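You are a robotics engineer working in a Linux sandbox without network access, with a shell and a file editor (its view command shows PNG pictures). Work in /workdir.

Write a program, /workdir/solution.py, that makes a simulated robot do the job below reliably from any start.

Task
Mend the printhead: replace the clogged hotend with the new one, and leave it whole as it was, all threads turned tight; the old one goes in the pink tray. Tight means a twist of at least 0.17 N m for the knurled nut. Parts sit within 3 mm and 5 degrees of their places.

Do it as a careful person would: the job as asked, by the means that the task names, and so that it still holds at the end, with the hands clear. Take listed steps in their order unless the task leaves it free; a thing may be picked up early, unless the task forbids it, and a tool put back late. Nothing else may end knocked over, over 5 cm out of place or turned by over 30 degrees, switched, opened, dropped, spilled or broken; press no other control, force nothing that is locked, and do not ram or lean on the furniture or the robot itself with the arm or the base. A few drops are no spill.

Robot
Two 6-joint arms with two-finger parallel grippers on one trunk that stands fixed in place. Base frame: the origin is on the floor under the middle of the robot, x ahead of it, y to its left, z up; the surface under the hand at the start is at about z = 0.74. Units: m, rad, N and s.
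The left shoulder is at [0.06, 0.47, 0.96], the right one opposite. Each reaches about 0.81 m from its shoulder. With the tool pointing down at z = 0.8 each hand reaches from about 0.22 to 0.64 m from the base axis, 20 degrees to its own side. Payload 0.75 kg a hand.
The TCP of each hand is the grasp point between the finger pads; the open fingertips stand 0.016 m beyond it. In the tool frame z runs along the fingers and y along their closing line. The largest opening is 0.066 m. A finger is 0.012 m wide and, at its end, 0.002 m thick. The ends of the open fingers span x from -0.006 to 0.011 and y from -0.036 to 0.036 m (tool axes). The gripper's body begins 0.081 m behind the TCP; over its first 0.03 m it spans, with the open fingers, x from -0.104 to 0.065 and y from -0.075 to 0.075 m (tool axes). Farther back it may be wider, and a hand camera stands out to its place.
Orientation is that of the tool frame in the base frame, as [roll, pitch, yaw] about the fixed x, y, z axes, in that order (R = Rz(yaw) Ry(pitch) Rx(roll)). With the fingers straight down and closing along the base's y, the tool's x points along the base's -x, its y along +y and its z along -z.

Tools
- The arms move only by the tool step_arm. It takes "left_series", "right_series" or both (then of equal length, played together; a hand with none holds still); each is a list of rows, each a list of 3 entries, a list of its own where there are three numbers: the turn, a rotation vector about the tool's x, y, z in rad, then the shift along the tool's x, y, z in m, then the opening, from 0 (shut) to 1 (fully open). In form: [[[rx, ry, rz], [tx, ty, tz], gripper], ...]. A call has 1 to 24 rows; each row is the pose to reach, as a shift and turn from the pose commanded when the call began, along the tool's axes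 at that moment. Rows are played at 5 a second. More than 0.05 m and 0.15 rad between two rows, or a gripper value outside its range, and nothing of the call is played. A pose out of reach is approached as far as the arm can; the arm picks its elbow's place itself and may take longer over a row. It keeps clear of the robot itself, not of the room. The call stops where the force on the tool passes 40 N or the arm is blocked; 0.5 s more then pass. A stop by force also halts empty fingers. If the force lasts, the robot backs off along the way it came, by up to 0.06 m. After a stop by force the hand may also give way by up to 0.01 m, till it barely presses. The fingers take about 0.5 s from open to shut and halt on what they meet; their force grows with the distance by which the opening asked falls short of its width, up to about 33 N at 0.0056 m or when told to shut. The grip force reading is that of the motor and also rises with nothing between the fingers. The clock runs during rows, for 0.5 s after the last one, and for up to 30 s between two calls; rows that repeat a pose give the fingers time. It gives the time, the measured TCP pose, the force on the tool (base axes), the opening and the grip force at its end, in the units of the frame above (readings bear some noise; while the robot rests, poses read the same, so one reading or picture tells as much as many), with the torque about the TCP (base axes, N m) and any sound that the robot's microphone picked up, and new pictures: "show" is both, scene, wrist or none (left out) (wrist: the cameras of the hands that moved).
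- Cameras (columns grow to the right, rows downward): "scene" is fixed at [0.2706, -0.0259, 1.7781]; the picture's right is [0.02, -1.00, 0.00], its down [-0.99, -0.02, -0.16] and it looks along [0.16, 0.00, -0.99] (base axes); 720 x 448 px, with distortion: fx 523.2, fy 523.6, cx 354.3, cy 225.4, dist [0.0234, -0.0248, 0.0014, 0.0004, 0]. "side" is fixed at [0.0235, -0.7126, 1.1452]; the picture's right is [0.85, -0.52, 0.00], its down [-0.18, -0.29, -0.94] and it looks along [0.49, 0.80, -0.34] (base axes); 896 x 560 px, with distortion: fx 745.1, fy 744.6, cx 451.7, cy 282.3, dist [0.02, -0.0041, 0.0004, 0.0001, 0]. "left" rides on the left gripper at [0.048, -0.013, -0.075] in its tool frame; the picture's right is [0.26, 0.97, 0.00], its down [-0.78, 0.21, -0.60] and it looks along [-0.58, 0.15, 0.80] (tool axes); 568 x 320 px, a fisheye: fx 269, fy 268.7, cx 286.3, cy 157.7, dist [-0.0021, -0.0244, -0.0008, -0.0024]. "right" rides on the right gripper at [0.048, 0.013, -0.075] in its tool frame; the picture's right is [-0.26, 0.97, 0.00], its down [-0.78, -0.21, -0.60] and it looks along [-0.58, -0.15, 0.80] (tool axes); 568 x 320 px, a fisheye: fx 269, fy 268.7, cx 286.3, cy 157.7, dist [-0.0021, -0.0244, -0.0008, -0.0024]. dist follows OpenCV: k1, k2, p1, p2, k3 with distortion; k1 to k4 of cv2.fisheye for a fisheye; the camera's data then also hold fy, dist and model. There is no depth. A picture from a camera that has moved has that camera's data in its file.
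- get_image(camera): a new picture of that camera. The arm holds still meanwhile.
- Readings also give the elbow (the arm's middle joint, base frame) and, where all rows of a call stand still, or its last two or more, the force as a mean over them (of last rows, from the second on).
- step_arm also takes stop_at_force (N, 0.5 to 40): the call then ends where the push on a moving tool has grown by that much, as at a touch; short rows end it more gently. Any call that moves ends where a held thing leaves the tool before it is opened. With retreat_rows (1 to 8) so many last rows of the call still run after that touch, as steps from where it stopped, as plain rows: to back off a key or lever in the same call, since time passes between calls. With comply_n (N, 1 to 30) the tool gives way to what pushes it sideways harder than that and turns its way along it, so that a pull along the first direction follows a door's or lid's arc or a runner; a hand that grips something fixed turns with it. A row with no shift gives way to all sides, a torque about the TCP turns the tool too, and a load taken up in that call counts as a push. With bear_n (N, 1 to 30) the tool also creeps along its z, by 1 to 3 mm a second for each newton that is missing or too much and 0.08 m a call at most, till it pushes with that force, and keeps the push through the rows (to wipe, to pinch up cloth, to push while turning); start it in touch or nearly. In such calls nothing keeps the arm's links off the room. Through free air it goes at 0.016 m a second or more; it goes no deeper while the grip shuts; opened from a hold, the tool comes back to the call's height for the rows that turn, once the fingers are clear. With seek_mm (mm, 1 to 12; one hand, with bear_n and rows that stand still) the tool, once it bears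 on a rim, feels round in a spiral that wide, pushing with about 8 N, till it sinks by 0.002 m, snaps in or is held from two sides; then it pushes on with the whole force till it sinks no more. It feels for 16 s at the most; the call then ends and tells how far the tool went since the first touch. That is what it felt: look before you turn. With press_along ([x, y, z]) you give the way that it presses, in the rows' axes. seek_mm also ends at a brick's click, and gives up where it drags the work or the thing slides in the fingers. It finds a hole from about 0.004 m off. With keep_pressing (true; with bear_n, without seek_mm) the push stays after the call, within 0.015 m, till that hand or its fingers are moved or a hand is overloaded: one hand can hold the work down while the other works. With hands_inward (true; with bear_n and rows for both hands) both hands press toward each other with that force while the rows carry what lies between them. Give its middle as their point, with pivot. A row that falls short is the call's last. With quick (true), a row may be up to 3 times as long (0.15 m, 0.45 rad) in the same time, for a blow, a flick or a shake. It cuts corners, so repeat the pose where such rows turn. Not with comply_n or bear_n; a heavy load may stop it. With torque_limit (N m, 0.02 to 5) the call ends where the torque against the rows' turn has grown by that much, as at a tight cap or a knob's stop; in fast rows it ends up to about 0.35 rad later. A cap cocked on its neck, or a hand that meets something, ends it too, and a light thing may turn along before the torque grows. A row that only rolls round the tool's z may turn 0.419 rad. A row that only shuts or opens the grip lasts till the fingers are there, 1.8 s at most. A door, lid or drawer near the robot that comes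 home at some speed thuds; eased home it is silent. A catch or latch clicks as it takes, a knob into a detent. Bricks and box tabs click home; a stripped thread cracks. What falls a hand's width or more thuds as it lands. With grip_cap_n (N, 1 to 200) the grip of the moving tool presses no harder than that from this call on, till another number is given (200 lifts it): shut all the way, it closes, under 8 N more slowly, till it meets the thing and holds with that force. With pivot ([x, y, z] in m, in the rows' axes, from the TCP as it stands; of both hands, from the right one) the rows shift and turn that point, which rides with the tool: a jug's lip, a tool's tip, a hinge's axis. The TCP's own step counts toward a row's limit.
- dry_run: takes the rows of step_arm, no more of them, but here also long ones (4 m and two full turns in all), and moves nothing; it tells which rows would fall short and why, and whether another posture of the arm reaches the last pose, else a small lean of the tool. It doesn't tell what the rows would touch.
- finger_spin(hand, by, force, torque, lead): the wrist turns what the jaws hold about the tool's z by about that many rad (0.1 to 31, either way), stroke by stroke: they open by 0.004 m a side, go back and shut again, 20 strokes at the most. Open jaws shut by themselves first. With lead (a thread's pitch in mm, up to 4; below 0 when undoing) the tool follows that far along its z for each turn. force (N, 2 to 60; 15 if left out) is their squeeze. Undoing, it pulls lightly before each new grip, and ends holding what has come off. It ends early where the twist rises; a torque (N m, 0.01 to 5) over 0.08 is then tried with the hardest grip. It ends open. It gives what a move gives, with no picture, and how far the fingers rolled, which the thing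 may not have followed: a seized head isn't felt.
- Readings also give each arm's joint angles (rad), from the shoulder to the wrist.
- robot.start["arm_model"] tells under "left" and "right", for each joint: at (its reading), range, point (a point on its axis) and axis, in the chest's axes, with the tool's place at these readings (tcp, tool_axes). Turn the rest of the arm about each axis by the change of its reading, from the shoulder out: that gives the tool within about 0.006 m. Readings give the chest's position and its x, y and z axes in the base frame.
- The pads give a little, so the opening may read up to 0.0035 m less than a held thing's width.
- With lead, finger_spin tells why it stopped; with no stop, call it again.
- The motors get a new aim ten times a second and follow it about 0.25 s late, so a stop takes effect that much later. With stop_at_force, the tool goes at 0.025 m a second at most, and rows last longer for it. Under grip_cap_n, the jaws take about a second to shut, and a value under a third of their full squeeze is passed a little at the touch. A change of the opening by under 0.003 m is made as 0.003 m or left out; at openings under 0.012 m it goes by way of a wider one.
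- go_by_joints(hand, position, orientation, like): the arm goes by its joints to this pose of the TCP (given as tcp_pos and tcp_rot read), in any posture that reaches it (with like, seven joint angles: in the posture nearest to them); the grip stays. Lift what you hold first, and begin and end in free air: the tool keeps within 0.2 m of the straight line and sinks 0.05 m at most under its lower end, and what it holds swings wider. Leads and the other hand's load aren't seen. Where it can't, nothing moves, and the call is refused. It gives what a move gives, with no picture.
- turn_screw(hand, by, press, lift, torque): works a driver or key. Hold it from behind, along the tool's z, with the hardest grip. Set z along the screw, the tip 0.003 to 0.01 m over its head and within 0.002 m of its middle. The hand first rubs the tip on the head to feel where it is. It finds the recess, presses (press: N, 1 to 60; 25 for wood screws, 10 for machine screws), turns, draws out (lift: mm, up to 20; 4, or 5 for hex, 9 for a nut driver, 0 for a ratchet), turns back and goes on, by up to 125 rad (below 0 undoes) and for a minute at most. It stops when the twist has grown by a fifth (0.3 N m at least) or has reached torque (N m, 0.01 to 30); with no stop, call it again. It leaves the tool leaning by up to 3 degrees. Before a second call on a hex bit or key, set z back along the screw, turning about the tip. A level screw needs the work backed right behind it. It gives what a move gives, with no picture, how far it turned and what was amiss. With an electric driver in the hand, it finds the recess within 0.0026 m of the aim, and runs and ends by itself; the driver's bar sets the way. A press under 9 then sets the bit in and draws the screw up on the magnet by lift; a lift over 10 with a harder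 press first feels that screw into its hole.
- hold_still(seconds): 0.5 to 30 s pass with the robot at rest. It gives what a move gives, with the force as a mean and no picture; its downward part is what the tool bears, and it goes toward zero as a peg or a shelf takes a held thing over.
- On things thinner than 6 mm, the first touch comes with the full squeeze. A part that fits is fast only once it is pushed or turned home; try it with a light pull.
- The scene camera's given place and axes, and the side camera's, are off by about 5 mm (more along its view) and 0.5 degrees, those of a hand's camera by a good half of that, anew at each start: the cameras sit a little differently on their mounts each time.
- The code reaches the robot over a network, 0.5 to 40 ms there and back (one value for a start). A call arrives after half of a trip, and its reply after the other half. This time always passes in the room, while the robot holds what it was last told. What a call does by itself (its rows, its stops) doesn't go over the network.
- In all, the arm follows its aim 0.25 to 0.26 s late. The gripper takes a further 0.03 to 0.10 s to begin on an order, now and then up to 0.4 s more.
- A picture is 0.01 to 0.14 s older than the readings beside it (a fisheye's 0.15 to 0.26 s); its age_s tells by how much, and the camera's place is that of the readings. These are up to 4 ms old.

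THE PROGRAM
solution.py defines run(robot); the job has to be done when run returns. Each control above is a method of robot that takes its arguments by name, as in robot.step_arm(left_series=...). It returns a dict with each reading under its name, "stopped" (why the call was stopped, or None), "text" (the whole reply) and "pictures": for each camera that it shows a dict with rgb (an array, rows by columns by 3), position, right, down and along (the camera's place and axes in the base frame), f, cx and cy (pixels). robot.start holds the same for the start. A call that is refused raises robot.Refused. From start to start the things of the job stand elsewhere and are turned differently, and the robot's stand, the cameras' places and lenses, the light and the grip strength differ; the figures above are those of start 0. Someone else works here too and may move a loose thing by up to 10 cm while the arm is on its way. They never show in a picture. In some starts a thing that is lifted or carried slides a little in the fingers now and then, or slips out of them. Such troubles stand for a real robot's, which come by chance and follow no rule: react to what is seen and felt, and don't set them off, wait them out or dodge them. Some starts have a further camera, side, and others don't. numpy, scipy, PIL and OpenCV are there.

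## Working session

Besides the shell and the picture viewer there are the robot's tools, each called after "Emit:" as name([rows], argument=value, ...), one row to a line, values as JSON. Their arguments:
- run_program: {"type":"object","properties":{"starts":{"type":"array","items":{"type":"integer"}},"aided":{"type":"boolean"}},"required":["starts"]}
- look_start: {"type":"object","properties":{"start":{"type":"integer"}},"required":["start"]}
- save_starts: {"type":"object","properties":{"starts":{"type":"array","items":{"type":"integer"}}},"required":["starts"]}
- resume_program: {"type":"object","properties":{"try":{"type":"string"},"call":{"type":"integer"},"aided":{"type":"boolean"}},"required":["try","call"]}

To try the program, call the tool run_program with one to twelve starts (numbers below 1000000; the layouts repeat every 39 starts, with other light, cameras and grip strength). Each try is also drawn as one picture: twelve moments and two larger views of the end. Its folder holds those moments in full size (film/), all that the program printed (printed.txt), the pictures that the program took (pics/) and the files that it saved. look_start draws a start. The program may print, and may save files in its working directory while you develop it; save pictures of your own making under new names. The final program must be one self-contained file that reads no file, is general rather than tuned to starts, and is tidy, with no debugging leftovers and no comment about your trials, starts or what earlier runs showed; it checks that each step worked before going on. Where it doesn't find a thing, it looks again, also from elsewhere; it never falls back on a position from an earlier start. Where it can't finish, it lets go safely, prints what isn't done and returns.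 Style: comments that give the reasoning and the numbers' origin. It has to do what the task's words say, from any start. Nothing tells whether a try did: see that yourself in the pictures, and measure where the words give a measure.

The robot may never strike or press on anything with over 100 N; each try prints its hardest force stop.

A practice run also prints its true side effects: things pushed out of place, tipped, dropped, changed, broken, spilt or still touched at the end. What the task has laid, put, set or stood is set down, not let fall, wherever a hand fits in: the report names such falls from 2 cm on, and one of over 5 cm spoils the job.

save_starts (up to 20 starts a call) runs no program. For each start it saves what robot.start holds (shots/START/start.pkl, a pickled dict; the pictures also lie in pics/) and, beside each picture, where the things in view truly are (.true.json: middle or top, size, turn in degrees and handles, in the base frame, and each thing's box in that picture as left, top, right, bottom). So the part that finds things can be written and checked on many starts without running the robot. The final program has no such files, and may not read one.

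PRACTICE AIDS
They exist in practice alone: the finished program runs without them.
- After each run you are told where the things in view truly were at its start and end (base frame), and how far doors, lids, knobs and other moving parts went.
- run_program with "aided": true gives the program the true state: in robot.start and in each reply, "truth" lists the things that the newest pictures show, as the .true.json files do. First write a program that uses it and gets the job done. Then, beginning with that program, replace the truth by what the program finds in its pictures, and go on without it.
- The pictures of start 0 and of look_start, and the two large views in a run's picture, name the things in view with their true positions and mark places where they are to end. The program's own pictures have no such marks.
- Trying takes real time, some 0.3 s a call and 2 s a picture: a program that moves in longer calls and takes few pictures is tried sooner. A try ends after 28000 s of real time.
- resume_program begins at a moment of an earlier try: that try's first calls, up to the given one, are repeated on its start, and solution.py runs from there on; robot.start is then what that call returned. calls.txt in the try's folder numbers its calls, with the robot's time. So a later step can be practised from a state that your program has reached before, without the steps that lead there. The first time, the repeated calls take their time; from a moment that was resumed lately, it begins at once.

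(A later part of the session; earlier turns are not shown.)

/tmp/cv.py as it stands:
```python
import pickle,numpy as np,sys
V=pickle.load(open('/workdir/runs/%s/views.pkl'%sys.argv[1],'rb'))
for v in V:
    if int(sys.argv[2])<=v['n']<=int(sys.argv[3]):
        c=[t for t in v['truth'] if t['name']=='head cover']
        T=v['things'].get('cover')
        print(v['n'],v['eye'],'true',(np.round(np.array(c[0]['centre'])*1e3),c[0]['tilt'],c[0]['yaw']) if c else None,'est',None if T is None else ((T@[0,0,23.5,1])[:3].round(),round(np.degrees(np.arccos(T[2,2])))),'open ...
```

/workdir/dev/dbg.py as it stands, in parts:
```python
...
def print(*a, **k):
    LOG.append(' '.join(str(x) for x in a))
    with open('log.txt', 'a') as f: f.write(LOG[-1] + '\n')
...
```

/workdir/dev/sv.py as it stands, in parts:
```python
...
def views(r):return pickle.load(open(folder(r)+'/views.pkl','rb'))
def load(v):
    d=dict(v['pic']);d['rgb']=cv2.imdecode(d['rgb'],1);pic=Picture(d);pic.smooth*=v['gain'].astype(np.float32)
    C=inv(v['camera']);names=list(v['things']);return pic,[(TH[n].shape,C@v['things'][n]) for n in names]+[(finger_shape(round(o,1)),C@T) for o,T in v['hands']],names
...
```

Emit:
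run_program(starts=[520,521,522,523,524,525,526,527,528,529,530,531], aided=true)

```text
start 520: the program ran to its end; ended at 1084 s after 675 calls; force stops 0; side effects: none; picture: runs/043_start520/film.png
truly, at the start (base frame, m): printhead middle [0.48, 0.121, 0.781], turned -91.0 degrees; new hotend middle [0.358, 0.352, 0.757], turned -91.0 degrees; clamp bar middle [0.475, 0.121, 0.798], turned -91.0 degrees; fan duct middle [0.432, 0.122, 0.801], turned -91.0 degrees; head cover middle [0.475, 0.121, 0.802], turned -91.0 degrees; clogged hotend middle [0.457, 0.121, 0.785], turned -91.0 degrees; pink tray top [0.391, -0.148, 0.753], turned -91.0 degrees; scrap tray middle [0.391, -0.148, 0.759], turned -91.0 degrees; print head kit board middle [0.475, 0.121, 0.748], turned -91.0 degrees; print head leaflet middle [0.765, 0.068, 0.873], turned -95.0 degrees
truly, at the end (base frame, m): printhead middle [0.481, 0.121, 0.781], turned -91.0 degrees; new hotend middle [0.459, 0.121, 0.785], turned -91.0 degrees; clamp bar middle [0.477, 0.121, 0.798], turned -91.0 degrees; fan duct middle [0.434, 0.122, 0.801], turned -91.0 degrees; head cover middle [0.476, 0.121, 0.802], turned -91.0 degrees; clogged hotend middle [0.39, -0.146, 0.761], turned -30.0 degrees; pink tray top [0.391, -0.148, 0.753], turned -91.0 degrees; scrap tray middle [0.391, -0.148, 0.759], turned -91.0 degrees
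== finished call 675 t 1084 cpu 131 |  | troubles 0

start 521: the program ran to its end; ended at 1094 s after 668 calls; force stops 0; side effects: none; picture: runs/043_start521/film.png
truly, at the start (base frame, m): printhead middle [0.462, 0.194, 0.781], turned -93.0 degrees; new hotend middle [0.35, 0.397, 0.761], turned -116.0 degrees; clamp bar middle [0.457, 0.194, 0.798], turned -93.0 degrees; fan duct middle [0.414, 0.197, 0.801], turned -93.0 degrees; head cover middle [0.457, 0.194, 0.802], turned -93.0 degrees; clogged hotend middle [0.439, 0.195, 0.785], turned -93.0 degrees; pink tray top [0.363, -0.071, 0.753], turned -93.0 degrees; scrap tray middle [0.363, -0.071, 0.759], turned -93.0 degrees; print head kit board middle [0.457, 0.194, 0.748], turned -93.0 degrees
truly, at the end (base frame, m): printhead middle [0.463, 0.192, 0.781], turned -93.0 degrees; new hotend middle [0.44, 0.194, 0.785], turned -94.0 degrees; clamp bar middle [0.459, 0.193, 0.798], turned -94.0 degrees; fan duct middle [0.415, 0.195, 0.801], turned -93.0 degrees; head cover middle [0.458, 0.193, 0.802], turned -93.0 degrees; clogged hotend middle [0.365, -0.068, 0.761], turned -94.0 degrees; pink tray top [0.364, -0.072, 0.753], turned -93.0 degrees; print head kit board middle [0.458, 0.194, 0.748], turned -93.0 degrees
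== finished call 668 t 1094 cpu 117 |  | troubles 0

start 522: the program ran to its end; ended at 1091 s after 635 calls; force stops 1, the hardest at 40 N; side effects: none; picture: runs/043_start522/film.png
truly, at the start (base frame, m): printhead middle [0.469, 0.102, 0.781], turned -89.0 degrees; new hotend middle [0.364, 0.299, 0.761], turned -25.0 degrees; fan duct middle [0.421, 0.101, 0.801], turned -89.0 degrees; head cover middle [0.464, 0.102, 0.802], turned -89.0 degrees; clogged hotend middle [0.446, 0.102, 0.785], turned -89.0 degrees; pink tray top [0.388, -0.169, 0.753], turned -89.0 degrees; print head kit board middle [0.464, 0.102, 0.748], turned -89.0 degrees; scrap tray middle [0.388, -0.169, 0.759], turned -89.0 degrees
truly, at the end (base frame, m): printhead middle [0.469, 0.103, 0.781], turned -89.0 degrees; new hotend middle [0.446, 0.103, 0.785], turned -89.0 degrees; fan duct middle [0.421, 0.102, 0.801], turned -90.0 degrees; head cover middle [0.464, 0.103, 0.802], turned -89.0 degrees; clogged hotend middle [0.388, -0.169, 0.761], turned -60.0 degrees; pink tray top [0.388, -0.169, 0.753], turned -89.0 degrees; scrap tray middle [0.388, -0.169, 0.759], turned -89.0 degrees
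== finished call 635 t 1091 cpu 135 |  | troubles 1

start 523: the program ran to its end; ended at 1039 s after 613 calls; force stops 0; side effects: none; picture: runs/043_start523/film.png
truly, at the start (base frame, m): printhead middle [0.464, 0.219, 0.781], turned -87.0 degrees; new hotend middle [0.454, 0.386, 0.757], turned 22.0 degrees; clamp bar middle [0.459, 0.218, 0.798], turned -87.0 degrees; fan duct middle [0.416, 0.216, 0.801], turned -87.0 degrees; head cover middle [0.459, 0.218, 0.802], turned -87.0 degrees; clogged hotend middle [0.441, 0.217, 0.785], turned -87.0 degrees; pink tray top [0.394, -0.056, 0.753], turned -87.0 degrees; scrap tray middle [0.394, -0.056, 0.759], turned -87.0 degrees; print head kit board middle [0.459, 0.218, 0.748], turned -87.0 degrees
truly, at the end (base frame, m): printhead middle [0.465, 0.22, 0.781], turned -87.0 degrees; new hotend middle [0.442, 0.219, 0.785], turned -88.0 degrees; clamp bar middle [0.46, 0.22, 0.798], turned -87.0 degrees; fan duct middle [0.418, 0.217, 0.801], turned -87.0 degrees; head cover middle [0.46, 0.219, 0.802], turned -87.0 degrees; clogged hotend middle [0.396, -0.055, 0.761], turned -117.0 degrees; pink tray top [0.395, -0.056, 0.753], turned -87.0 degrees; print head kit board middle [0.46, 0.218, 0.748], turned -87.0 degrees
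== finished call 613 t 1039 cpu 129 |  | troubles 0

start 524: the program ran to its end; ended at 1257 s after 712 calls; force stops 2, the hardest at 62 N; side effects: none; picture: runs/043_start524/film.png
truly, at the start (base frame, m): printhead middle [0.422, 0.194, 0.781], turned -89.0 degrees; new hotend middle [0.432, 0.413, 0.757], turned 125.0 degrees; fan duct middle [0.374, 0.194, 0.801], turned -89.0 degrees; head cover middle [0.417, 0.194, 0.802], turned -89.0 degrees; clogged hotend middle [0.399, 0.194, 0.785], turned -89.0 degrees; pink tray top [0.339, -0.076, 0.753], turned -89.0 degrees; scrap tray middle [0.339, -0.076, 0.759], turned -89.0 degrees; print head kit board middle [0.417, 0.194, 0.748], turned -89.0 degrees; print head leaflet middle [0.745, 0.231, 0.873], turned -75.0 degrees
truly, at the end (base frame, m): printhead middle [0.472, 0.256, 0.781], turned -112.0 degrees; new hotend middle [0.451, 0.265, 0.785], turned -113.0 degrees; fan duct middle [0.428, 0.274, 0.801], turned -112.0 degrees; head cover middle [0.468, 0.258, 0.802], turned 68.0 degrees; clogged hotend middle [0.338, -0.076, 0.761], turned -30.0 degrees; pink tray top [0.34, -0.076, 0.753], turned -89.0 degrees; print head kit board middle [0.417, 0.194, 0.748], turned -89.0 degrees
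== finished call 712 t 1257 cpu 173 |  | troubles 4

start 525: the program ran to its end; ended at 697 s after 236 calls; force stops 0; side effects: none; picture: runs/043_start525/film.png
truly, at the start (base frame, m): printhead middle [0.412, 0.105, 0.781], turned -88.0 degrees; new hotend middle [0.316, 0.218, 0.757], turned 116.0 degrees; fan duct middle [0.364, 0.104, 0.801], turned -88.0 degrees; head cover middle [0.407, 0.105, 0.802], turned -88.0 degrees; clogged hotend middle [0.389, 0.105, 0.785], turned -88.0 degrees; pink tray top [0.336, -0.167, 0.753], turned -88.0 degrees; scrap tray middle [0.336, -0.167, 0.759], turned -88.0 degrees; print head kit board middle [0.407, 0.105, 0.748], turned -88.0 degrees; print head leaflet middle [0.706, 0.134, 0.873], turned -86.0 degrees
truly, at the end (base frame, m): printhead middle [0.383, 0.167, 0.781], turned -92.0 degrees; new hotend middle [0.327, 0.254, 0.757], turned 85.0 degrees; clamp bar middle [0.378, 0.167, 0.798], turned -92.0 degrees; fan duct middle [0.404, 0.31, 0.757], turned -88.0 degrees; knurled nut middle [0.379, 0.201, 0.81], turned -129.0 degrees; knurled nut middle [0.377, 0.133, 0.81], turned -87.0 degrees; head cover middle [0.481, 0.3, 0.773], turned -93.0 degrees; clogged hotend middle [0.36, 0.167, 0.785], turned -92.0 degrees; pink tray top [0.336, -0.167, 0.753], turned -88.0 degrees; scrap tray middle [0.336, -0.167, 0.759], turned -88.0 degrees
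== 4 call 66 t 132 cpu 48: take the left nut off | ^^^^^^^^^^^^^^^^^^^^^^^^^^^^^^
  File "solution.py", line 864, in check
    raise Trouble('the %s slipped out of the fingers' % thing.name)
<run_path>.Trouble: the left nut slipped out of the fingers
 | troubles 8

start 526: the program ran to its end; ended at 1194 s after 718 calls; force stops 0; side effects: none; picture: runs/043_start526/film.png
truly, at the start (base frame, m): printhead middle [0.466, 0.053, 0.781], turned -87.0 degrees; new hotend middle [0.372, 0.256, 0.761], turned 16.0 degrees; fan duct middle [0.418, 0.051, 0.801], turned -87.0 degrees; head cover middle [0.461, 0.053, 0.802], turned -87.0 degrees; clogged hotend middle [0.443, 0.052, 0.785], turned -87.0 degrees; pink tray top [0.394, -0.22, 0.753], turned -87.0 degrees; scrap tray middle [0.394, -0.22, 0.759], turned -87.0 degrees; print head kit board middle [0.461, 0.053, 0.748], turned -87.0 degrees
truly, at the end (base frame, m): printhead middle [0.467, 0.057, 0.781], turned -87.0 degrees; new hotend middle [0.443, 0.056, 0.785], turned -88.0 degrees; fan duct middle [0.419, 0.054, 0.801], turned -87.0 degrees; head cover middle [0.462, 0.057, 0.802], turned -87.0 degrees; clogged hotend middle [0.394, -0.221, 0.761], turned -57.0 degrees; pink tray top [0.394, -0.22, 0.753], turned -87.0 degrees; scrap tray middle [0.394, -0.22, 0.759], turned -87.0 degrees
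== finished call 718 t 1194 cpu 190 |  | troubles 1

start 527: the program ran to its end; ended at 1296 s after 766 calls; force stops 0; side effects: none; picture: runs/043_start527/film.png
truly, at the start (base frame, m): printhead middle [0.424, 0.036, 0.781], turned -87.0 degrees; new hotend middle [0.46, 0.206, 0.761], turned 162.0 degrees; fan duct middle [0.376, 0.033, 0.801], turned -87.0 degrees; head cover middle [0.419, 0.035, 0.802], turned -87.0 degrees; clogged hotend middle [0.401, 0.034, 0.785], turned -87.0 degrees; pink tray top [0.353, -0.239, 0.753], turned -87.0 degrees; scrap tray middle [0.353, -0.239, 0.759], turned -87.0 degrees; print head kit board middle [0.419, 0.035, 0.748], turned -87.0 degrees
truly, at the end (base frame, m): printhead middle [0.428, 0.038, 0.781], turned -86.0 degrees; new hotend middle [0.405, 0.037, 0.785], turned -87.0 degrees; fan duct middle [0.38, 0.036, 0.801], turned -86.0 degrees; head cover middle [0.423, 0.038, 0.802], turned -86.0 degrees; clogged hotend middle [0.353, -0.239, 0.761], turned -57.0 degrees; pink tray top [0.354, -0.239, 0.753], turned -87.0 degrees; scrap tray middle [0.354, -0.239, 0.759], turned -87.0 degrees
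== finished call 766 t 1296 cpu 133 |  | troubles 3

start 528: the program ran to its end; ended at 1104 s after 667 calls; force stops 1, the hardest at 48 N; side effects: none; picture: runs/043_start528/film.png
truly, at the start (base frame, m): printhead middle [0.41, 0.023, 0.781], turned -90.0 degrees; new hotend middle [0.319, 0.201, 0.763], turned -11.0 degrees; fan duct middle [0.362, 0.023, 0.801], turned -90.0 degrees; head cover middle [0.405, 0.023, 0.802], turned -90.0 degrees; clogged hotend middle [0.387, 0.023, 0.785], turned -90.0 degrees; pink tray top [0.324, -0.247, 0.753], turned -90.0 degrees; scrap tray middle [0.324, -0.247, 0.759], turned -90.0 degrees; print head kit board middle [0.405, 0.023, 0.748], turned -90.0 degrees; print head leaflet middle [0.735, 0.057, 0.873], turned -85.0 degrees
truly, at the end (base frame, m): printhead middle [0.411, 0.025, 0.781], turned -91.0 degrees; new hotend middle [0.388, 0.026, 0.785], turned -92.0 degrees; fan duct middle [0.364, 0.026, 0.801], turned -91.0 degrees; head cover middle [0.406, 0.025, 0.802], turned -91.0 degrees; clogged hotend middle [0.325, -0.245, 0.761], turned -60.0 degrees; pink tray top [0.324, -0.247, 0.753], turned -90.0 degrees; scrap tray middle [0.324, -0.247, 0.759], turned -90.0 degrees
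== finished call 667 t 1104 cpu 152 |  | troubles 1

start 529: the program ran to its end; ended at 1071 s after 654 calls; force stops 0; side effects: none; picture: runs/043_start529/film.png
truly, at the start (base frame, m): printhead middle [0.411, 0.051, 0.781], turned -90.0 degrees; new hotend middle [0.315, 0.185, 0.757], turned 55.0 degrees; fan duct middle [0.363, 0.05, 0.801], turned -90.0 degrees; head cover middle [0.406, 0.05, 0.802], turned -90.0 degrees; clogged hotend middle [0.388, 0.05, 0.785], turned -90.0 degrees; pink tray top [0.328, -0.22, 0.753], turned -90.0 degrees; scrap tray middle [0.328, -0.22, 0.759], turned -90.0 degrees; print head kit board middle [0.406, 0.05, 0.748], turned -90.0 degrees; print head leaflet middle [0.706, 0.099, 0.873], turned -81.0 degrees
truly, at the end (base frame, m): printhead middle [0.41, 0.052, 0.781], turned -90.0 degrees; new hotend middle [0.387, 0.052, 0.785], turned -90.0 degrees; fan duct middle [0.363, 0.051, 0.801], turned -90.0 degrees; head cover middle [0.405, 0.052, 0.802], turned -90.0 degrees; clogged hotend middle [0.33, -0.219, 0.761], turned -60.0 degrees; pink tray top [0.329, -0.22, 0.753], turned -90.0 degrees; scrap tray middle [0.329, -0.22, 0.759], turned -90.0 degrees
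== finished call 654 t 1071 cpu 134 |  | troubles 0

start 530: the program ran to its end; ended at 1107 s after 647 calls; force stops 0; side effects: none; picture: runs/043_start530/film.png
truly, at the start (base frame, m): printhead middle [0.456, 0.132, 0.781], turned -90.0 degrees; new hotend middle [0.437, 0.358, 0.757], turned -101.0 degrees; fan duct middle [0.408, 0.132, 0.801], turned -90.0 degrees; head cover middle [0.451, 0.132, 0.802], turned -90.0 degrees; clogged hotend middle [0.433, 0.132, 0.785], turned -90.0 degrees; pink tray top [0.371, -0.138, 0.753], turned -90.0 degrees; scrap tray middle [0.371, -0.138, 0.759], turned -90.0 degrees; print head kit board middle [0.451, 0.132, 0.748], turned -90.0 degrees
truly, at the end (base frame, m): printhead middle [0.457, 0.133, 0.781], turned -91.0 degrees; new hotend middle [0.434, 0.133, 0.785], turned -90.0 degrees; fan duct middle [0.41, 0.133, 0.801], turned -91.0 degrees; head cover middle [0.452, 0.133, 0.802], turned -91.0 degrees; clogged hotend middle [0.37, -0.138, 0.761], turned -31.0 degrees; pink tray top [0.371, -0.138, 0.753], turned -90.0 degrees; scrap tray middle [0.371, -0.138, 0.759], turned -90.0 degrees; print head kit board middle [0.452, 0.132, 0.748], turned -90.0 degrees
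== finished call 647 t 1107 cpu 142 |  | troubles 0

start 531: the program ran to its end; ended at 988 s after 609 calls; force stops 0; side effects: none; picture: runs/043_start531/film.png
truly, at the start (base frame, m): printhead middle [0.48, 0.208, 0.781], turned -91.0 degrees; new hotend middle [0.397, 0.418, 0.757], turned 86.0 degrees; clamp bar middle [0.475, 0.208, 0.798], turned -91.0 degrees; fan duct middle [0.432, 0.209, 0.801], turned -91.0 degrees; head cover middle [0.475, 0.208, 0.802], turned -91.0 degrees; clogged hotend middle [0.457, 0.209, 0.785], turned -91.0 degrees; pink tray top [0.392, -0.061, 0.753], turned -91.0 degrees; scrap tray middle [0.392, -0.061, 0.759], turned -91.0 degrees; print head kit board middle [0.475, 0.208, 0.748], turned -91.0 degrees
truly, at the end (base frame, m): printhead middle [0.481, 0.21, 0.781], turned -91.0 degrees; new hotend middle [0.458, 0.21, 0.785], turned -91.0 degrees; clamp bar middle [0.476, 0.21, 0.798], turned -91.0 degrees; fan duct middle [0.432, 0.21, 0.801], turned -91.0 degrees; head cover middle [0.476, 0.21, 0.802], turned -91.0 degrees; clogged hotend middle [0.391, -0.058, 0.761], turned -121.0 degrees; pink tray top [0.392, -0.061, 0.753], turned -91.0 degrees; print head kit board middle [0.475, 0.209, 0.748], turned -91.0 degrees
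== finished call 609 t 988 cpu 116 |  | troubles 0
```

```bash
cd /workdir; python3 dev/chk.py 43; grep '!!' runs/043_*/log.txt | cut -c6-170
```

```text
043_start520 ok  worst 1.1 troubles 0 slips 0 
043_start521 ok  worst 1.3 troubles 0 slips 0 
043_start522 ok  worst 1.2 troubles 1 slips 0 
043_start523 ok  worst 1.1 troubles 0 slips 0 
043_start524 BAD worst 0.9 troubles 4 slips 0 head moved 81
043_start525 BAD worst 167.1 troubles 8 slips 8 head cover [-137.3   90.6  -29. ] 5/0; fan duct [-147.8   54.7  -44. ] 6/0; new hotend [-86.6 -43.2 -28. ] -180/0; old [-333.    5.   26.]; head moved 64
043_start526 ok  worst 1.7 troubles 1 slips 1 
043_start527 ok  worst 1.4 troubles 3 slips 0 
043_start528 ok  worst 1.0 troubles 1 slips 0 
043_start529 ok  worst 1.5 troubles 0 slips 0 
043_start530 ok  worst 1.3 troubles 0 slips 0 
043_start531 ok  worst 1.3 troubles 0 slips 0 
043_start522/log.txt:  322 !! the left arm was stopped: stopped in row 1 (left hand): the force on the tool passed its limit at 40 N (the readings are from after the
043_start524/log.txt:  48 !! the left arm was stopped: stopped in row 14 (left hand): the force on the tool passed its limit at 41 N (the readings are from after the
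043_start524/log.txt:  56 !! the left arm was stopped: stopped in row 7 (left hand): the force on the tool passed its limit at 62 N (the readings are from after the 
043_start524/log.txt:  72 !! the left arm was stopped: out of reach 
043_start524/log.txt:  76 !! the left arm was stopped: out of reach 
043_start525/log.txt:  81 !! the left nut slipped out of the fingers 
043_start525/log.txt:  99 !! the left nut slipped out of the fingers 
043_start525/log.txt:  122 !! the fingers closed to 0 mm on the left nut 
043_start525/log.txt:  141 !! the fingers closed to 0 mm on the left nut 
043_start525/log.txt:  175 !! the left nut slipped out of the fingers 
043_start525/log.txt:  195 !! the left nut slipped out of the fingers 
043_start525/log.txt:  219 !! the left nut slipped out of the fingers 
043_start525/log.txt:  233 !! the left nut slipped out of the fingers 
043_start526/log.txt:  253 !! the right nut slipped out of the fingers 
043_start527/log.txt:  86 !! a nut does not come loose 
043_start527/log.txt:  125 !! a nut does not come loose 
043_start527/log.txt:  149 !! a nut does not come loose 
043_start528/log.txt:  357 !! the left arm was stopped: stopped in row 1 (left hand): the force on the tool passed its limit at 48 N (the readings are from after the
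```

```bash
cd /workdir; awk '/^== 4/,/ 125 /' runs/043_start525/log.txt | cut -c1-210 | head -60
```

```text
== 4 call 66 t 132 cpu 48: take the left nut off
    70 l tray 0.64/168 cov 0.75/12 nL 0.89/218 nR 0.70/186 bar 0.93/180 old 0.77/185 brd 0.89/239 head 0.83/1011 [ 1.5  0.8 -0.  -0.   0.   0.3] | cam 2.7 0.9 w 0.81 m 1079
    72 l tray 0.66/179 cov 0.62/32 nL 0.80/205 nR 0.61/180 bar 0.89/177 old 0.68/82 brd 0.72/133 head 0.82/826 | cam 0.6 0.1 w 0.76 m 881
  74 settle 2 [-0.7 -1.2 -0.8  0.   0.1 -0.1] [ 0.4 -0.2  2.   0.2 -0.2  0.3]
  76 regrip [-0.9  0.2  1.6  0.3  0.1  0. ]
  79 loosen 4 0.15 1.04 [-4.   3.5  7.4]
   [81] stopped in row 6 (left hand): the held thing left the tool; the commanded pose is now the measured one
  81 !! the left nut slipped out of the fingers 
    86 l cov 0.92/830 duct 1.00/12 nR 0.84/219 bar 0.46/89 old 0.52/157 brd 0.93/411 head 0.88/1216 [ 2.5 -5.1  0.  -0.  -0.  -1.5] | cam 0.4 0.3 w 0.83 m 849
    88 l cov 0.92/702 duct 0.78/35 nR 0.84/198 bar 0.51/96 old 0.62/115 brd 0.80/242 head 0.81/1013 | cam 0.6 0.2 w 0.80 m 819
  88 rough 0.05
  88 found left nut 0.80 1 [-30.    1.7  58.5  -0.   -0.   -3.1]
  88 seat left nut [-2.  -2.6  5.5 -0.   0.  -1.7]
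    91 l tray 0.64/195 [ 0.6 -1.8  0.  -0.  -0.  -0.3] nR 0.76/204 bar 0.92/172 old 0.72/196 nL 0.66/224 [ 2.2  1.   0.   0.   0.  -1. ] brd 0.89/216 head 0.86/1020 | cam 0.8 0.2 w 0.79 m 1059
    91 l tray 0.64/196 [ 0.6 -1.8  0.  -0.   0.  -0.4] nR 0.76/202 bar 0.91/173 old 0.70/194 nL 0.76/188 [ 2.3  0.6  0.   0.   0.  -0.4] brd 0.88/215 head 0.86/1027 | cam 0.9 0.2 w 0.80 m 1064
  91 rough 0.03
    93 l tray 0.84/259 [ 0.8 -3.1 -0.  -0.   0.  -0.6] cov 0.80/8 nR 0.47/141 bar 0.96/180 old 0.66/131 nL 0.57/145 [ 0.2  1.5  0.   0.   0.  -0.4] brd 0.74/135 head 0.82/812 | cam 0.5 0.1 w 0.74 m 844
    93 l tray 0.83/259 [ 0.8 -3.1 -0.   0.  -0.  -0.6] cov 0.80/8 nR 0.47/142 bar 0.96/177 old 0.77/120 nL 0.36/113 [-0.   1.5  0.   0.   0.   0.3] brd 0.75/136 head 0.81/808 | cam 0.6 0.1 w 0.71 m 808
    93 l tray 0.84/259 [ 0.7 -3.1  0.   0.  -0.  -0.6] cov 0.80/8 nR 0.48/144 bar 0.94/177 old 0.68/109 nL 0.32/83 brd 0.73/134 head 0.82/810 | cam 0.6 0.1 w 0.71 m 771
  93 rough 0.04
  94 settle 1 [ 1.3  0.5  0.5  0.1  0.1 -0.5] [-0.2 -0.1  1.4 -0.   0.5  0.2]
    97 l tray 0.84/125 cov 0.61/25 nR 0.47/139 bar 0.89/116 old 0.62/60 nL 0.42/96 [-1.1 -1.7 -0.5  2.2  0.6  0. ] brd 0.64/61 head 0.87/825 [-3.3  2.3 -0.  -0.  -0.   2.3] | cam 1.8 0.4 w 0.72 m 579
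    97 l tray 0.84/125 cov 0.61/25 nR 0.47/139 bar 0.90/117 old 0.63/60 nL 0.54/147 [-1.1 -2.6 -1.8  1.6  1.   0.1] brd 0.64/61 head 0.87/818 [-3.3  2.3 -0.   0.  -0.   2.3] | cam 1.8 0.4 w 0.73 m 622
    97 l tray 0.84/125 cov 0.61/25 nR 0.47/140 bar 0.90/114 old 0.71/62 nL 0.42/92 [-1.1 -2.4  0.2  0.   1.3  0.1] brd 0.63/61 head 0.87/814 [-3.3  2.3  0.   0.  -0.   2.3] | cam 1.8 0.4 w 0.73 m 584
  97 place left nut 3.69 [-120.    10.     0.     0.    -0.    -4.5]
   [99] stopped in row 3 (left hand): the held thing left the tool; the commanded pose is now the measured one
  99 !! the left nut slipped out of the fingers 
    103 l cov 0.92/814 duct 0.92/23 nR 0.07/19 bar 0.33/68 old 0.16/51 brd 0.86/384 head 0.42/591 [-7.3  3.5  0.   0.  -0.   3.9] | cam 1.9 0.5 w 0.55 m 494
    103 l cov 0.92/813 duct 0.88/22 nR 0.89/229 bar 0.47/96 old 0.50/154 brd 0.91/407 head 0.86/1201 [-8.6 13.2  0.  -0.  -0.   3.9] | cam 2.1 0.6 w 0.82 m 858
    105 l cov 0.85/350 duct 0.95/452 old 0.09/1 brd 0.96/259 head 0.83/668 | cam 0.8 0.3 w 0.87 m 717
  105 found left nut 0.60 1 [-227.2   -7.     6.2   40.6  -38.4  -80.6]
  105 seat left nut [-182.3   20.2  -46.8   39.3  -40.7  -85.3]
  105 pinch left nut 0.62 51.00 11.00
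    109 l cov 0.84/188 duct 0.90/380 nL 0.34/108 [-2.9  0.2  0.1 -2.6  2.4 -3.3] brd 0.95/176 | cam 1.7 0.9 w 0.73 m 542
    109 l cov 0.84/188 duct 0.89/376 nL 0.37/91 [ 2.  -0.4 -0.5 -7.3  1.9 -2.9] brd 0.96/178 | cam 1.8 0.9 w 0.76 m 540
    109 l cov 0.84/188 duct 0.88/352 nL 0.31/97 [ 5.6  0.3 -0.8  2.   2.5 -3.6] brd 0.95/176 | cam 1.9 0.9 w 0.71 m 532
    109 l cov 0.84/188 duct 0.91/384 nL 0.60/194 [ -3.9  -0.5   8.9 -17.6   0.8  -4.2] brd 0.95/177 | cam 1.8 0.9 w 0.80 m 625
  109 pinch left nut 0.61 68.53 10.52
    114 l tray 0.26/107 [ 4.5  0.1  0.  -0.   0.   0.9] cov 0.75/146 duct 0.88/290 nR 0.48/109 bar 0.42/130 old 0.70/156 nL 0.22/75 [-1.9 -4.8  3.9  2.4 -0.4  2.4] brd 0.82/314 head 0.62/491 [-2.4 -0.2  0.  -0.
    114 l tray 0.26/110 [ 4.4  0.1 -0.  -0.   0.   0.9] cov 0.75/146 duct 0.89/315 nR 0.48/109 bar 0.42/129 old 0.70/155 nL 0.18/34 [-4.4 -2.7  4.3  2.8  0.1  1.4] brd 0.71/272 head 0.62/491 [-2.5 -0.   0.   0.
    114 l tray 0.27/112 [ 4.5  0.  -0.   0.   0.   0.9] cov 0.75/146 duct 0.91/355 nR 0.45/102 bar 0.42/127 old 0.68/150 nL 0.43/121 [-0.1 -3.6  3.7  1.3  0.8 -1.7] brd 0.71/272 head 0.62/492 [-2.6  0.2  0.   0
    114 l tray 0.30/96 [ 5.4 -0.  -0.  -0.  -0.   0.3] cov 0.75/145 duct 0.89/303 nR 0.46/105 bar 0.42/128 old 0.67/148 nL 0.57/164 [-3.2  2.5  9.  11.2  0.8  2.1] brd 0.84/325 head 0.62/491 [-2.1 -0.2  0.   0.
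    114 l tray 0.42/182 [ 7.4 -0.3 -0.   0.  -0.   1.6] cov 0.73/146 [-1.5 -1.3  0.  -0.   0.   0.1] duct 0.92/457 [-2.1  0.4  0.  -0.   0.  -0.3] nR 0.30/68 bar 0.51/157 old 0.57/129 nL 0.29/94 [ -5.1  21.3  1
    116 l tray 0.79/198 [-1.6 -0.4 -0.  -0.  -0.  -0.8] cov 0.38/46 duct 0.84/266 [-1.1  1.1  0.  -0.   0.   0.5] nR 0.19/9 bar 0.79/237 old 0.61/169 nL 0.51/145 [-2.8  0.  -3.1  4.5  0.6  1. ] brd 0.94/159 hea
    116 l tray 0.81/204 cov 0.38/46 duct 0.88/266 [-1.2  1.   0.   0.   0.   0.4] nR 0.19/9 bar 0.79/238 old 0.61/168 nL 0.26/52 [-1.1  2.  -2.1  3.  -1.   1.7] brd 0.95/159 head 0.66/495 | cam 1.5 0.7 w 0.67 m
    116 l tray 0.73/225 cov 0.39/46 duct 0.83/270 [-1.1  1.1  0.   0.  -0.   0.4] nR 0.16/8 bar 0.79/238 old 0.59/163 nL 0.25/80 [-3.2 -0.7 -3.9  6.7 -0.  -0.2] brd 0.93/157 head 0.65/497 | cam 1.4 0.6 w 0.63 m
  120 settle 4 [-1.3  1.1 -3.6  4.8  0.8  0.3] [-1.4  0.3 -1.   2.2  1.5 -0.1]
  122 !! the fingers closed to 0 mm on the left nut 
    127 l cov 0.91/845 duct 0.68/42 nR 0.78/202 bar 0.49/91 old 0.55/168 brd 0.89/403 head 0.86/1197 | cam 2.1 0.5 w 0.82 m 853
    129 l new 0.98/562 [ 1.1  1.2  0.  -0.  -0.  -0.3] cov 0.88/804 duct 0.90/518 brd 0.86/164 head 0.96/201 [ 0.4 -1.9  0.   0.   0.   0.3] | cam 0.5 0.4 w 0.90 m 884
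  129 rough 0.16
  129 found left nut 0.67 0 [-224.2  -17.4   16.7 -124.7 -121.7  -11.1]
  129 seat left nut [-181.9    9.5  -36.3 -130.3 -116.1  -11.4]
  129 pinch left nut 4.64 170.96 94.41
    133 l new 0.96/415 [ 0.8  1.5 -0.   0.  -0.   0.1] cov 0.75/9 duct 0.91/538 nL 0.58/43 [-0.6  1.1 -0.9 -1.1 -0.9  0.1] brd 0.89/211 head 0.97/140 | cam 1.1 0.4 w 0.90 m 719
    133 l new 0.96/418 [ 0.8  1.5  0.  -0.  -0.   0.1] cov 0.75/9 duct 0.91/544 nL 0.34/66 [-0.5  1.2 -1.  -0.3 -1.7 -0.5] brd 0.89/211 head 0.97/140 | cam 1.1 0.4 w 0.85 m 717
    133 l new 0.97/406 [ 0.6  1.5  0.  -0.  -0.   0.3] cov 0.75/9 duct 0.90/537 nL 0.32/59 [ 2.3 -0.3  1.7  0.1  1.6 -0.2] brd 0.92/217 head 0.96/137 | cam 1.4 0.3 w 0.85 m 713
  133 rough 0.16
    137 l new 0.77/262 [ 1.3  1.4 -0.   0.   0.   0.9] cov 0.29/12 duct 0.88/431 nL 0.44/27 [ 0.9 -1.2 -0.8 -0.6 -0.7 -0.4] brd 0.94/117 head 0.97/93 | cam 0.7 0.4 w 0.80 m 545
    137 l new 0.76/257 [ 1.3  1.4  0.  -0.  -0.   0.9] cov 0.29/12 duct 0.89/433 nL 0.25/53 [ 0.7 -0.9 -0.7  0.5 -4.   0.6] brd 0.94/117 head 0.97/93 | cam 0.7 0.4 w 0.73 m 546
```

```bash
cd /workdir; awk '/^== 2/,/^== 4/' runs/043_start524/log.txt | cut -c1-200 | head -70
```

```text
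== 2 call 9 t 29 cpu 38: take the cover off
    12 r new 0.41/141 [-1.8 -0.8  0.   0.   0.   0.2] cov 0.90/249 duct 0.78/275 old 0.59/38 brd 0.88/393 head 0.74/290 [-0.3  2.4  0.  -0.   0.  -0.1] | cam 7.6 3.6 w 0.73 m 741
  12 stance (-30, 52, -45) 0.59
    16 r new 0.38/99 cov 0.84/206 duct 0.84/358 old 0.58/52 brd 0.85/202 head 0.82/309 [-1.3 -1.2  0.  -0.  -0.  -0.1] | cam 6.4 1.6 w 0.74 m 738
    18 r cov 0.80/195 duct 0.83/317 bar 0.54/38 old 0.47/62 brd 0.67/68 head 0.67/295 | cam 1.6 0.7 w 0.70 m 552
    25 l new 0.61/97 [-1.6 -2.6  0.   0.   0.  -0.2] cov 0.98/818 duct 0.89/333 brd 0.77/149 head 0.69/443 [ 0.  -1.6  0.   0.  -0.   0.1] | cam 2.5 0.2 w 0.83 m 687
    27 l cov 0.92/812 duct 0.77/149 brd 0.62/40 head 0.79/456 | cam 0.9 0.1 w 0.84 m 481
  28 settle 1 [-2.2  0.4 -1.5  0.3  0.2 -0.5] [ 0.1 -0.2  0.7 -0.1 -0.4  0.4]
  30 pull 4 [ 2.8 -1.4 -9.6] 0.09 [-3.1 -2.5 26.7]
  31 pull 7 [ -3.2   2.2 -13.2] 0.19 [-3.1 -2.5 26.7]
  32 pull 10 [ -3.7   1.1 -17.8] 0.28 [-3.1 -2.5 26.7]
   [33] heard: pop
  33 pull 13 [ -3.5   2.3 -13.5] 4.53 [-3.1 -2.5 26.7]
    35 l duct 0.91/107 cov 0.85/727 [ 0.3  0.9  1.2  2.4 -0.5 -0.5] brd 0.69/61 head 0.80/289 | cam 0.9 0.3 w 0.82 m 468
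  35 lift [ 0.8  0.  -7.4] 14.72 [-3.  -0.9 16.   0.2  2.9 -0.7]
    42 l duct 0.92/91 cov 0.84/721 brd 0.78/100 head 0.94/326 | cam 3.1 0.6 w 0.85 m 517
  42 place cover 8.55 [-130.    80.     0.     0.    -0.    89.3]
    47 l cov 0.17/142 [-2.5  0.5  0.4 -0.6 -1.   1.7] brd 0.83/227 head 0.03/7 | cam 4.5 1.3 w 0.27 m 189
    47 l cov 0.20/167 [-0.2 -3.5 -9.6 -2.8  0.5  1.5] brd 0.87/238 head 0.04/12 | cam 1.3 1.8 w 0.29 m 206
    47 l new 0.11/30 cov 0.20/170 [-0.  -3.4 -9.6 -2.8  0.5  1.5] brd 0.11/44 head 0.04/3 | cam 23.2 1.9 w 0.16 m 43
   [48] stops so far: 1, the hardest at 41 N | stopped in row 14 (left hand): the force on the tool passed its limit at 41 N (the readings are from after the stop); the commanded pose is now the measu
  48 !! the left arm was stopped: stopped in row 14 (left hand): the force on the tool passed its limit at 41 N (the readings are from after the stop); the commanded pose is now the measured one 
   [49] stops so far: 1, the hardest at 41 N
   [50] stops so far: 1, the hardest at 41 N
    51 l cov 0.01/8 brd 0.47/162 | cam 1.3 0.4 w 0.11 m 76
    51 l cov 0.08/62 [ 2.5  2.3  9.8 -0.4 -0.9  2.3] brd 0.49/162 | cam 1.7 0.3 w 0.16 m 85
    51 l cov 0.04/32 [ 2.3  1.9  9.3 -1.4 -1.4 -0.8] brd 0.19/63 | cam 7.5 2.3 w 0.07 m 13
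  51 place cover 6.09 [-130.  -80.    0.    0.   -0.   92.]
   [52] stops so far: 1, the hardest at 41 N
   [53] stops so far: 1, the hardest at 41 N
   [54] stops so far: 1, the hardest at 41 N
    55 l tray 1.00/23 duct 0.06/32 nL 0.03/8 bar 0.01/1 cov 0.02/18 head 0.08/68 | cam 0.8 1.2 w 0.05 m 31
    55 l tray 1.00/23 duct 0.07/36 nL 0.02/5 bar 0.01/2 cov 0.03/21 [ 1.7  0.9  2.  -1.2 -1.3  2.4] head 0.08/62 | cam 5.0 2.6 w 0.05 m 31
    55 l tray 0.03/1 duct 0.17/76 bar 0.12/10 old 0.38/10 cov 0.04/25 [ 1.7  0.7  2.4 -1.7 -1.8  1.5] brd 0.03/2 head 0.09/25 | cam 14.6 3.1 w 0.09 m 21
   [56] stops so far: 2, the hardest at 62 N | stopped in row 7 (left hand): the force on the tool passed its limit at 62 N (the readings are from after the stop); the commanded pose is now the measur
  56 !! the left arm was stopped: stopped in row 7 (left hand): the force on the tool passed its limit at 62 N (the readings are from after the stop); the commanded pose is now the measured one 
   [57] stops so far: 2, the hardest at 62 N
   [58] stops so far: 2, the hardest at 62 N
    59 l tray 0.74/26 duct 0.06/35 nL 0.02/7 nR 0.01/3 old 0.02/2 cov 0.04/28 [ 2.1  0.1  0.5 -0.3  1.4  1.2] brd 0.08/3 head 0.06/59 | cam 3.2 1.0 w 0.05 m 27
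    59 l tray 0.96/27 duct 0.08/46 nL 0.02/7 old 0.01/1 cov 0.03/26 [ 2.3 -1.9  3.6 -0.3 -2.1  2.1] head 0.07/70 | cam 5.5 3.8 w 0.05 m 36
    59 l tray 0.04/6 duct 0.15/64 bar 0.05/5 old 0.17/7 cov 0.04/26 [ 2.7 -3.4  3.1  0.8 -1.1  2.4] brd 0.03/5 head 0.07/21 | cam 19.5 4.1 w 0.06 m 14
  59 place cover 9.18 [-300.   -60.     0.     0.    -0.    91.9]
   [60] stops so far: 2, the hardest at 62 N
   [61] stops so far: 2, the hardest at 62 N
   [62] stops so far: 2, the hardest at 62 N
   [63] stops so far: 2, the hardest at 62 N
   [64] stops so far: 2, the hardest at 62 N
   [65] stops so far: 2, the hardest at 62 N
    66 l new 0.25/178 cov 0.02/13 brd 0.10/8 head 0.16/78 | cam 2.4 0.4 w 0.13 m 58
    66 l new 0.25/181 cov 0.04/28 [ 1.4  3.8  3.7  0.  -0.1  2.5] brd 0.20/16 head 0.13/53 | cam 6.2 1.1 w 0.14 m 57
    66 l new 0.08/34 duct 0.32/27 cov 0.04/27 [ 2.   2.5  4.  -2.2 -1.2  1.6] head 0.17/104 | cam 7.8 3.4 w 0.10 m 30
   [67] stops so far: 2, the hardest at 62 N
   [68] stops so far: 2, the hardest at 62 N
   [69] stops so far: 2, the hardest at 62 N
   [70] stops so far: 2, the hardest at 62 N
   [71] stops so far: 2, the hardest at 62 N
  71 down [ 12.4 -16.3   4.1  -0.6  -2.6  -2.8] [ -0.6 -12.   22.9] [-2.8  1.5  0.8  2.3  1.3 -2.8]
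   [72] left hand out of reach, approached as far as the arm can: row 1 (row 1: the arm can't take that pose from this posture; short by 0.0 m and 0.087 rad) | stops so far: 2, the hardest at 62 N
  72 !! the left arm was stopped: out of reach 
   [73] stops so far: 2, the hardest at 62 N
   [74] stops so far: 2, the hardest at 62 N
   [75] stops so far: 2, the hardest at 62 N
   [76] left hand out of reach, approached as far as the arm can: row 22 (row 22: joint 6 at its end (1 is at the shoulder); short by 0.003 m and 0.07 rad) | stops so far: 2, the hardest at 62 N
  76 !! the left arm was stopped: out of reach 
   [77] stops so far: 2, the hardest at 62 N
   [78] stops so far: 2, the hardest at 62 N
   [79] stops so far: 2, the hardest at 62 N
   [80] stops so far: 2, the hardest at 62 N
   [81] stops so far: 2, the hardest at 62 N
   [82] stops so far: 2, the hardest at 62 N
```

```bash
cd /workdir; python3 dev/sv.py 43,524 "[35,42,47,51,55,59]" 1 3; python3 /tmp/cv.py 043_start524 35 66; cat runs/043_start524/calls.txt | sed -n '42,49p' | cut -c1-250
```

```text
35 left true (array([416., 196., 818.]), 3, -90.0) est (array([423., 187., 817.]), 3) open 41.2 lean 25 [423. 184. 839.]
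42 left true (array([418., 196., 834.]), 3, -90.0) est (array([424., 187., 834.]), 3) open 41.2 lean 24 [424. 184. 855.]
47 left true (array([505., 332., 846.]), 77, -12.0) est (array([523., 323., 820.]), 4) open 41.2 lean 31 [523. 324. 842.]
51 left true (array([501., 334., 864.]), 86, -44.0) est (array([517., 323., 834.]), 5) open 41.2 lean 32 [518. 324. 855.]
55 left true (array([328., 326., 821.]), 91, -135.0) est (array([340., 318., 790.]), 1) open 41.2 lean 27 [343. 317. 811.]
59 left true (array([320., 324., 837.]), 90, -87.0) est (array([333., 319., 805.]), 2) open 41.2 lean 29 [335. 319. 826.]
66 left true (array([345., 490., 823.]), 92, -133.0) est (array([360., 485., 790.]), 1) open 41.2 lean 27 [362. 485. 811.]
42 101.9 s get_image
43 103.4 s step_arm
44 108.8 s step_arm
45 111.9 s step_arm
46 113.3 s step_arm
47 113.3 s get_image
48 118.7 s step_arm
49 120.0 s step_arm
```

View /workdir/v/a.png

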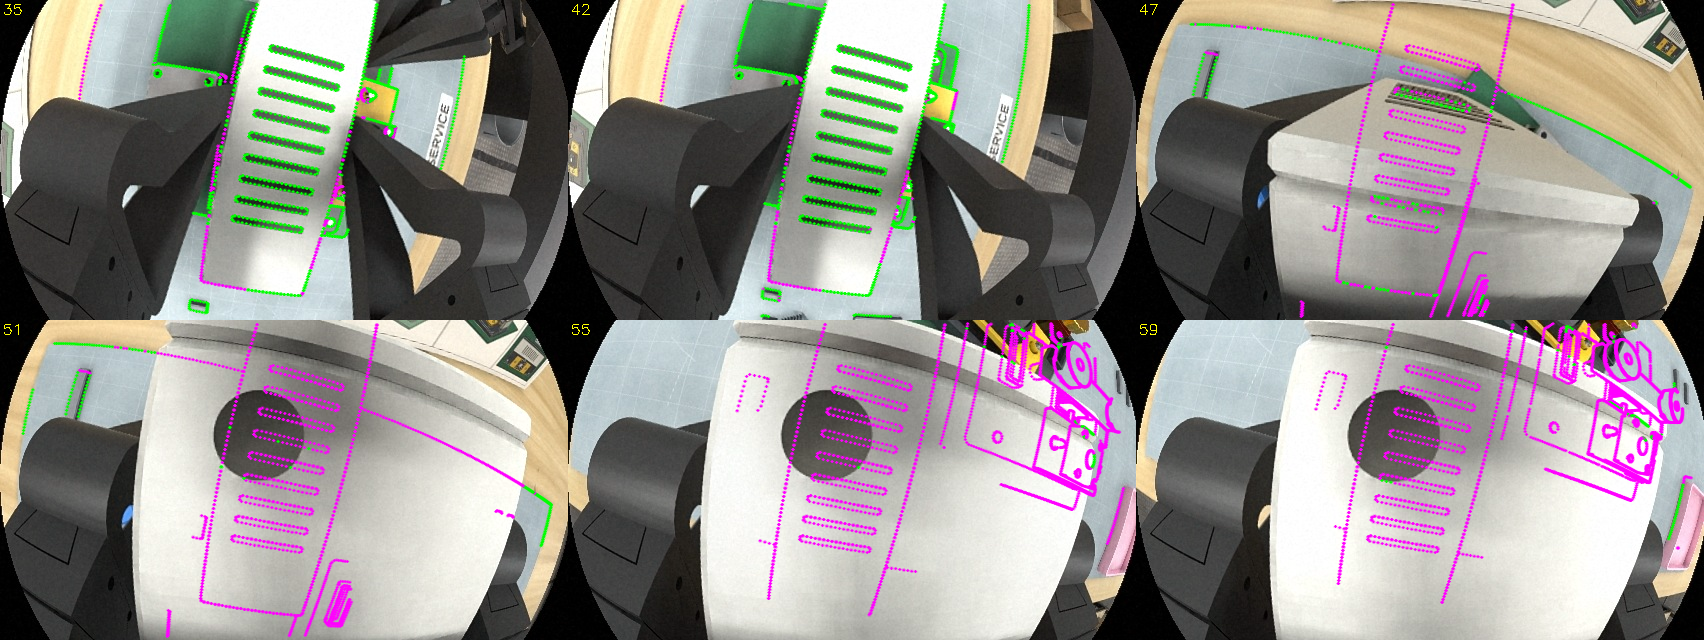

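```bash
cd /workdir; python3 - <<'E'
import pickle,numpy as np
V=pickle.load(open('/workdir/runs/043_start525/views.pkl','rb'))
for v in V:
    if 66<=v['n']<=105:
        print(v['n'],[(np.round(np.array(t['centre'])*1e3,1).tolist(),t['yaw'],t['tilt']) for t in v['truth'] if t['name'] in('knurled nut','printhead')],v['hands'][0][1][:3,3].round(1),np.degrees(v['q']).round())
E
sed -n '72,84p' runs/043_start525/calls.txt | cut -c1-200; awk '/^== 3/,/^== 4/' runs/043_start525/log.txt | grep -v "^    [0-9]" | cut -c1-200;  python3 dev/sv.py 43,525 "[70,72,86,88,93,105]" 1 3
```

```text
66 [([412.0, 105.0, 781.0], -88.0, 0)] [381.8 316.  800.4] [ 25.  20. 117.  -0.  43. 114.]
70 [([412.0, 105.0, 781.0], -88.0, 0), ([406.0, 139.0, 810.0], -88.0, 0), ([408.0, 71.0, 810.0], -88.0, 0)] [401.5 137.  870.1] [ 43.  30.  83.   0.  67. -46.]
72 [([412.0, 105.0, 781.0], -88.0, 0), ([406.0, 139.0, 810.0], -88.0, 0), ([408.0, 71.0, 810.0], -88.0, 0)] [399.8 138.7 823.3] [ 44.  34.  85.  -0.  61. -46.]
86 [([415.0, 100.0, 781.0], -89.0, 0), ([409.0, 134.0, 810.0], -128.0, 0), ([410.0, 66.0, 810.0], -85.0, 0)] [367.8 139.7 913.2] [46. 23. 86. -1. 71. -2.]
88 [([415.0, 100.0, 781.0], -89.0, 0), ([409.0, 134.0, 810.0], -128.0, 0), ([410.0, 66.0, 810.0], -85.0, 0)] [382.8 151.9 856. ] [44. 28. 90. -0. 62. -2.]
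91 [([415.0, 100.0, 781.0], -89.0, 0), ([409.0, 134.0, 810.0], -128.0, 0), ([410.0, 66.0, 810.0], -85.0, 0)] [398.6 134.3 875. ] [ 44.  31.  81.  -0.  69. -49.]
93 [([415.0, 100.0, 781.0], -89.0, 0), ([409.0, 134.0, 810.0], -128.0, 0), ([410.0, 66.0, 810.0], -85.0, 0)] [400.8 135.  827.5] [ 44.  35.  84.  -0.  62. -49.]
97 [([411.0, 104.0, 782.0], -87.0, 0), ([404.0, 137.0, 810.0], -125.0, 0), ([408.0, 69.0, 810.0], -82.0, 0)] [398.8 140.3 827.4] [ 44.  35.  84.  -1.  64. -51.]
103 [([403.0, 116.0, 781.0], -83.0, 0), ([394.0, 149.0, 810.0], -121.0, 0), ([402.0, 82.0, 810.0], -78.0, 0)] [365.1 137.9 914.9] [47. 23. 85. -1. 72. -2.]
105 [([403.0, 116.0, 781.0], -83.0, 0), ([402.0, 82.0, 810.0], -78.0, 0)] [384.9 230.3 853.4] [ 35.  21. 103.   0.  57.  -3.]
72 141.8 s get_image
73 142.8 s step_arm
74 143.5 s step_arm
75 144.6 s step_arm
76 146.5 s step_arm
77 147.8 s step_arm
78 149.1 s step_arm
79 151.4 s step_arm
80 152.7 s step_arm
81 154.8 s step_arm
82 156.2 s step_arm
83 157.3 s step_arm
84 158.2 s step_arm
== 3 call 50 t 113 cpu 46: take the fan duct off
  58 place fan duct 6.34 [-210.   -10.    -0.    -0.    -0.    -0.3]
  63 down [-0.1 -0.4  0.5 -0.2 -0.2 -0.1] [-10.    4.    9.7] [ 0.2  0.8 -0.3 -0.6 -0.7  0.8]
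   truth fan duct [-210.7  -10.7    8. ] 0/0
== 4 call 66 t 132 cpu 48: take the left nut off
```

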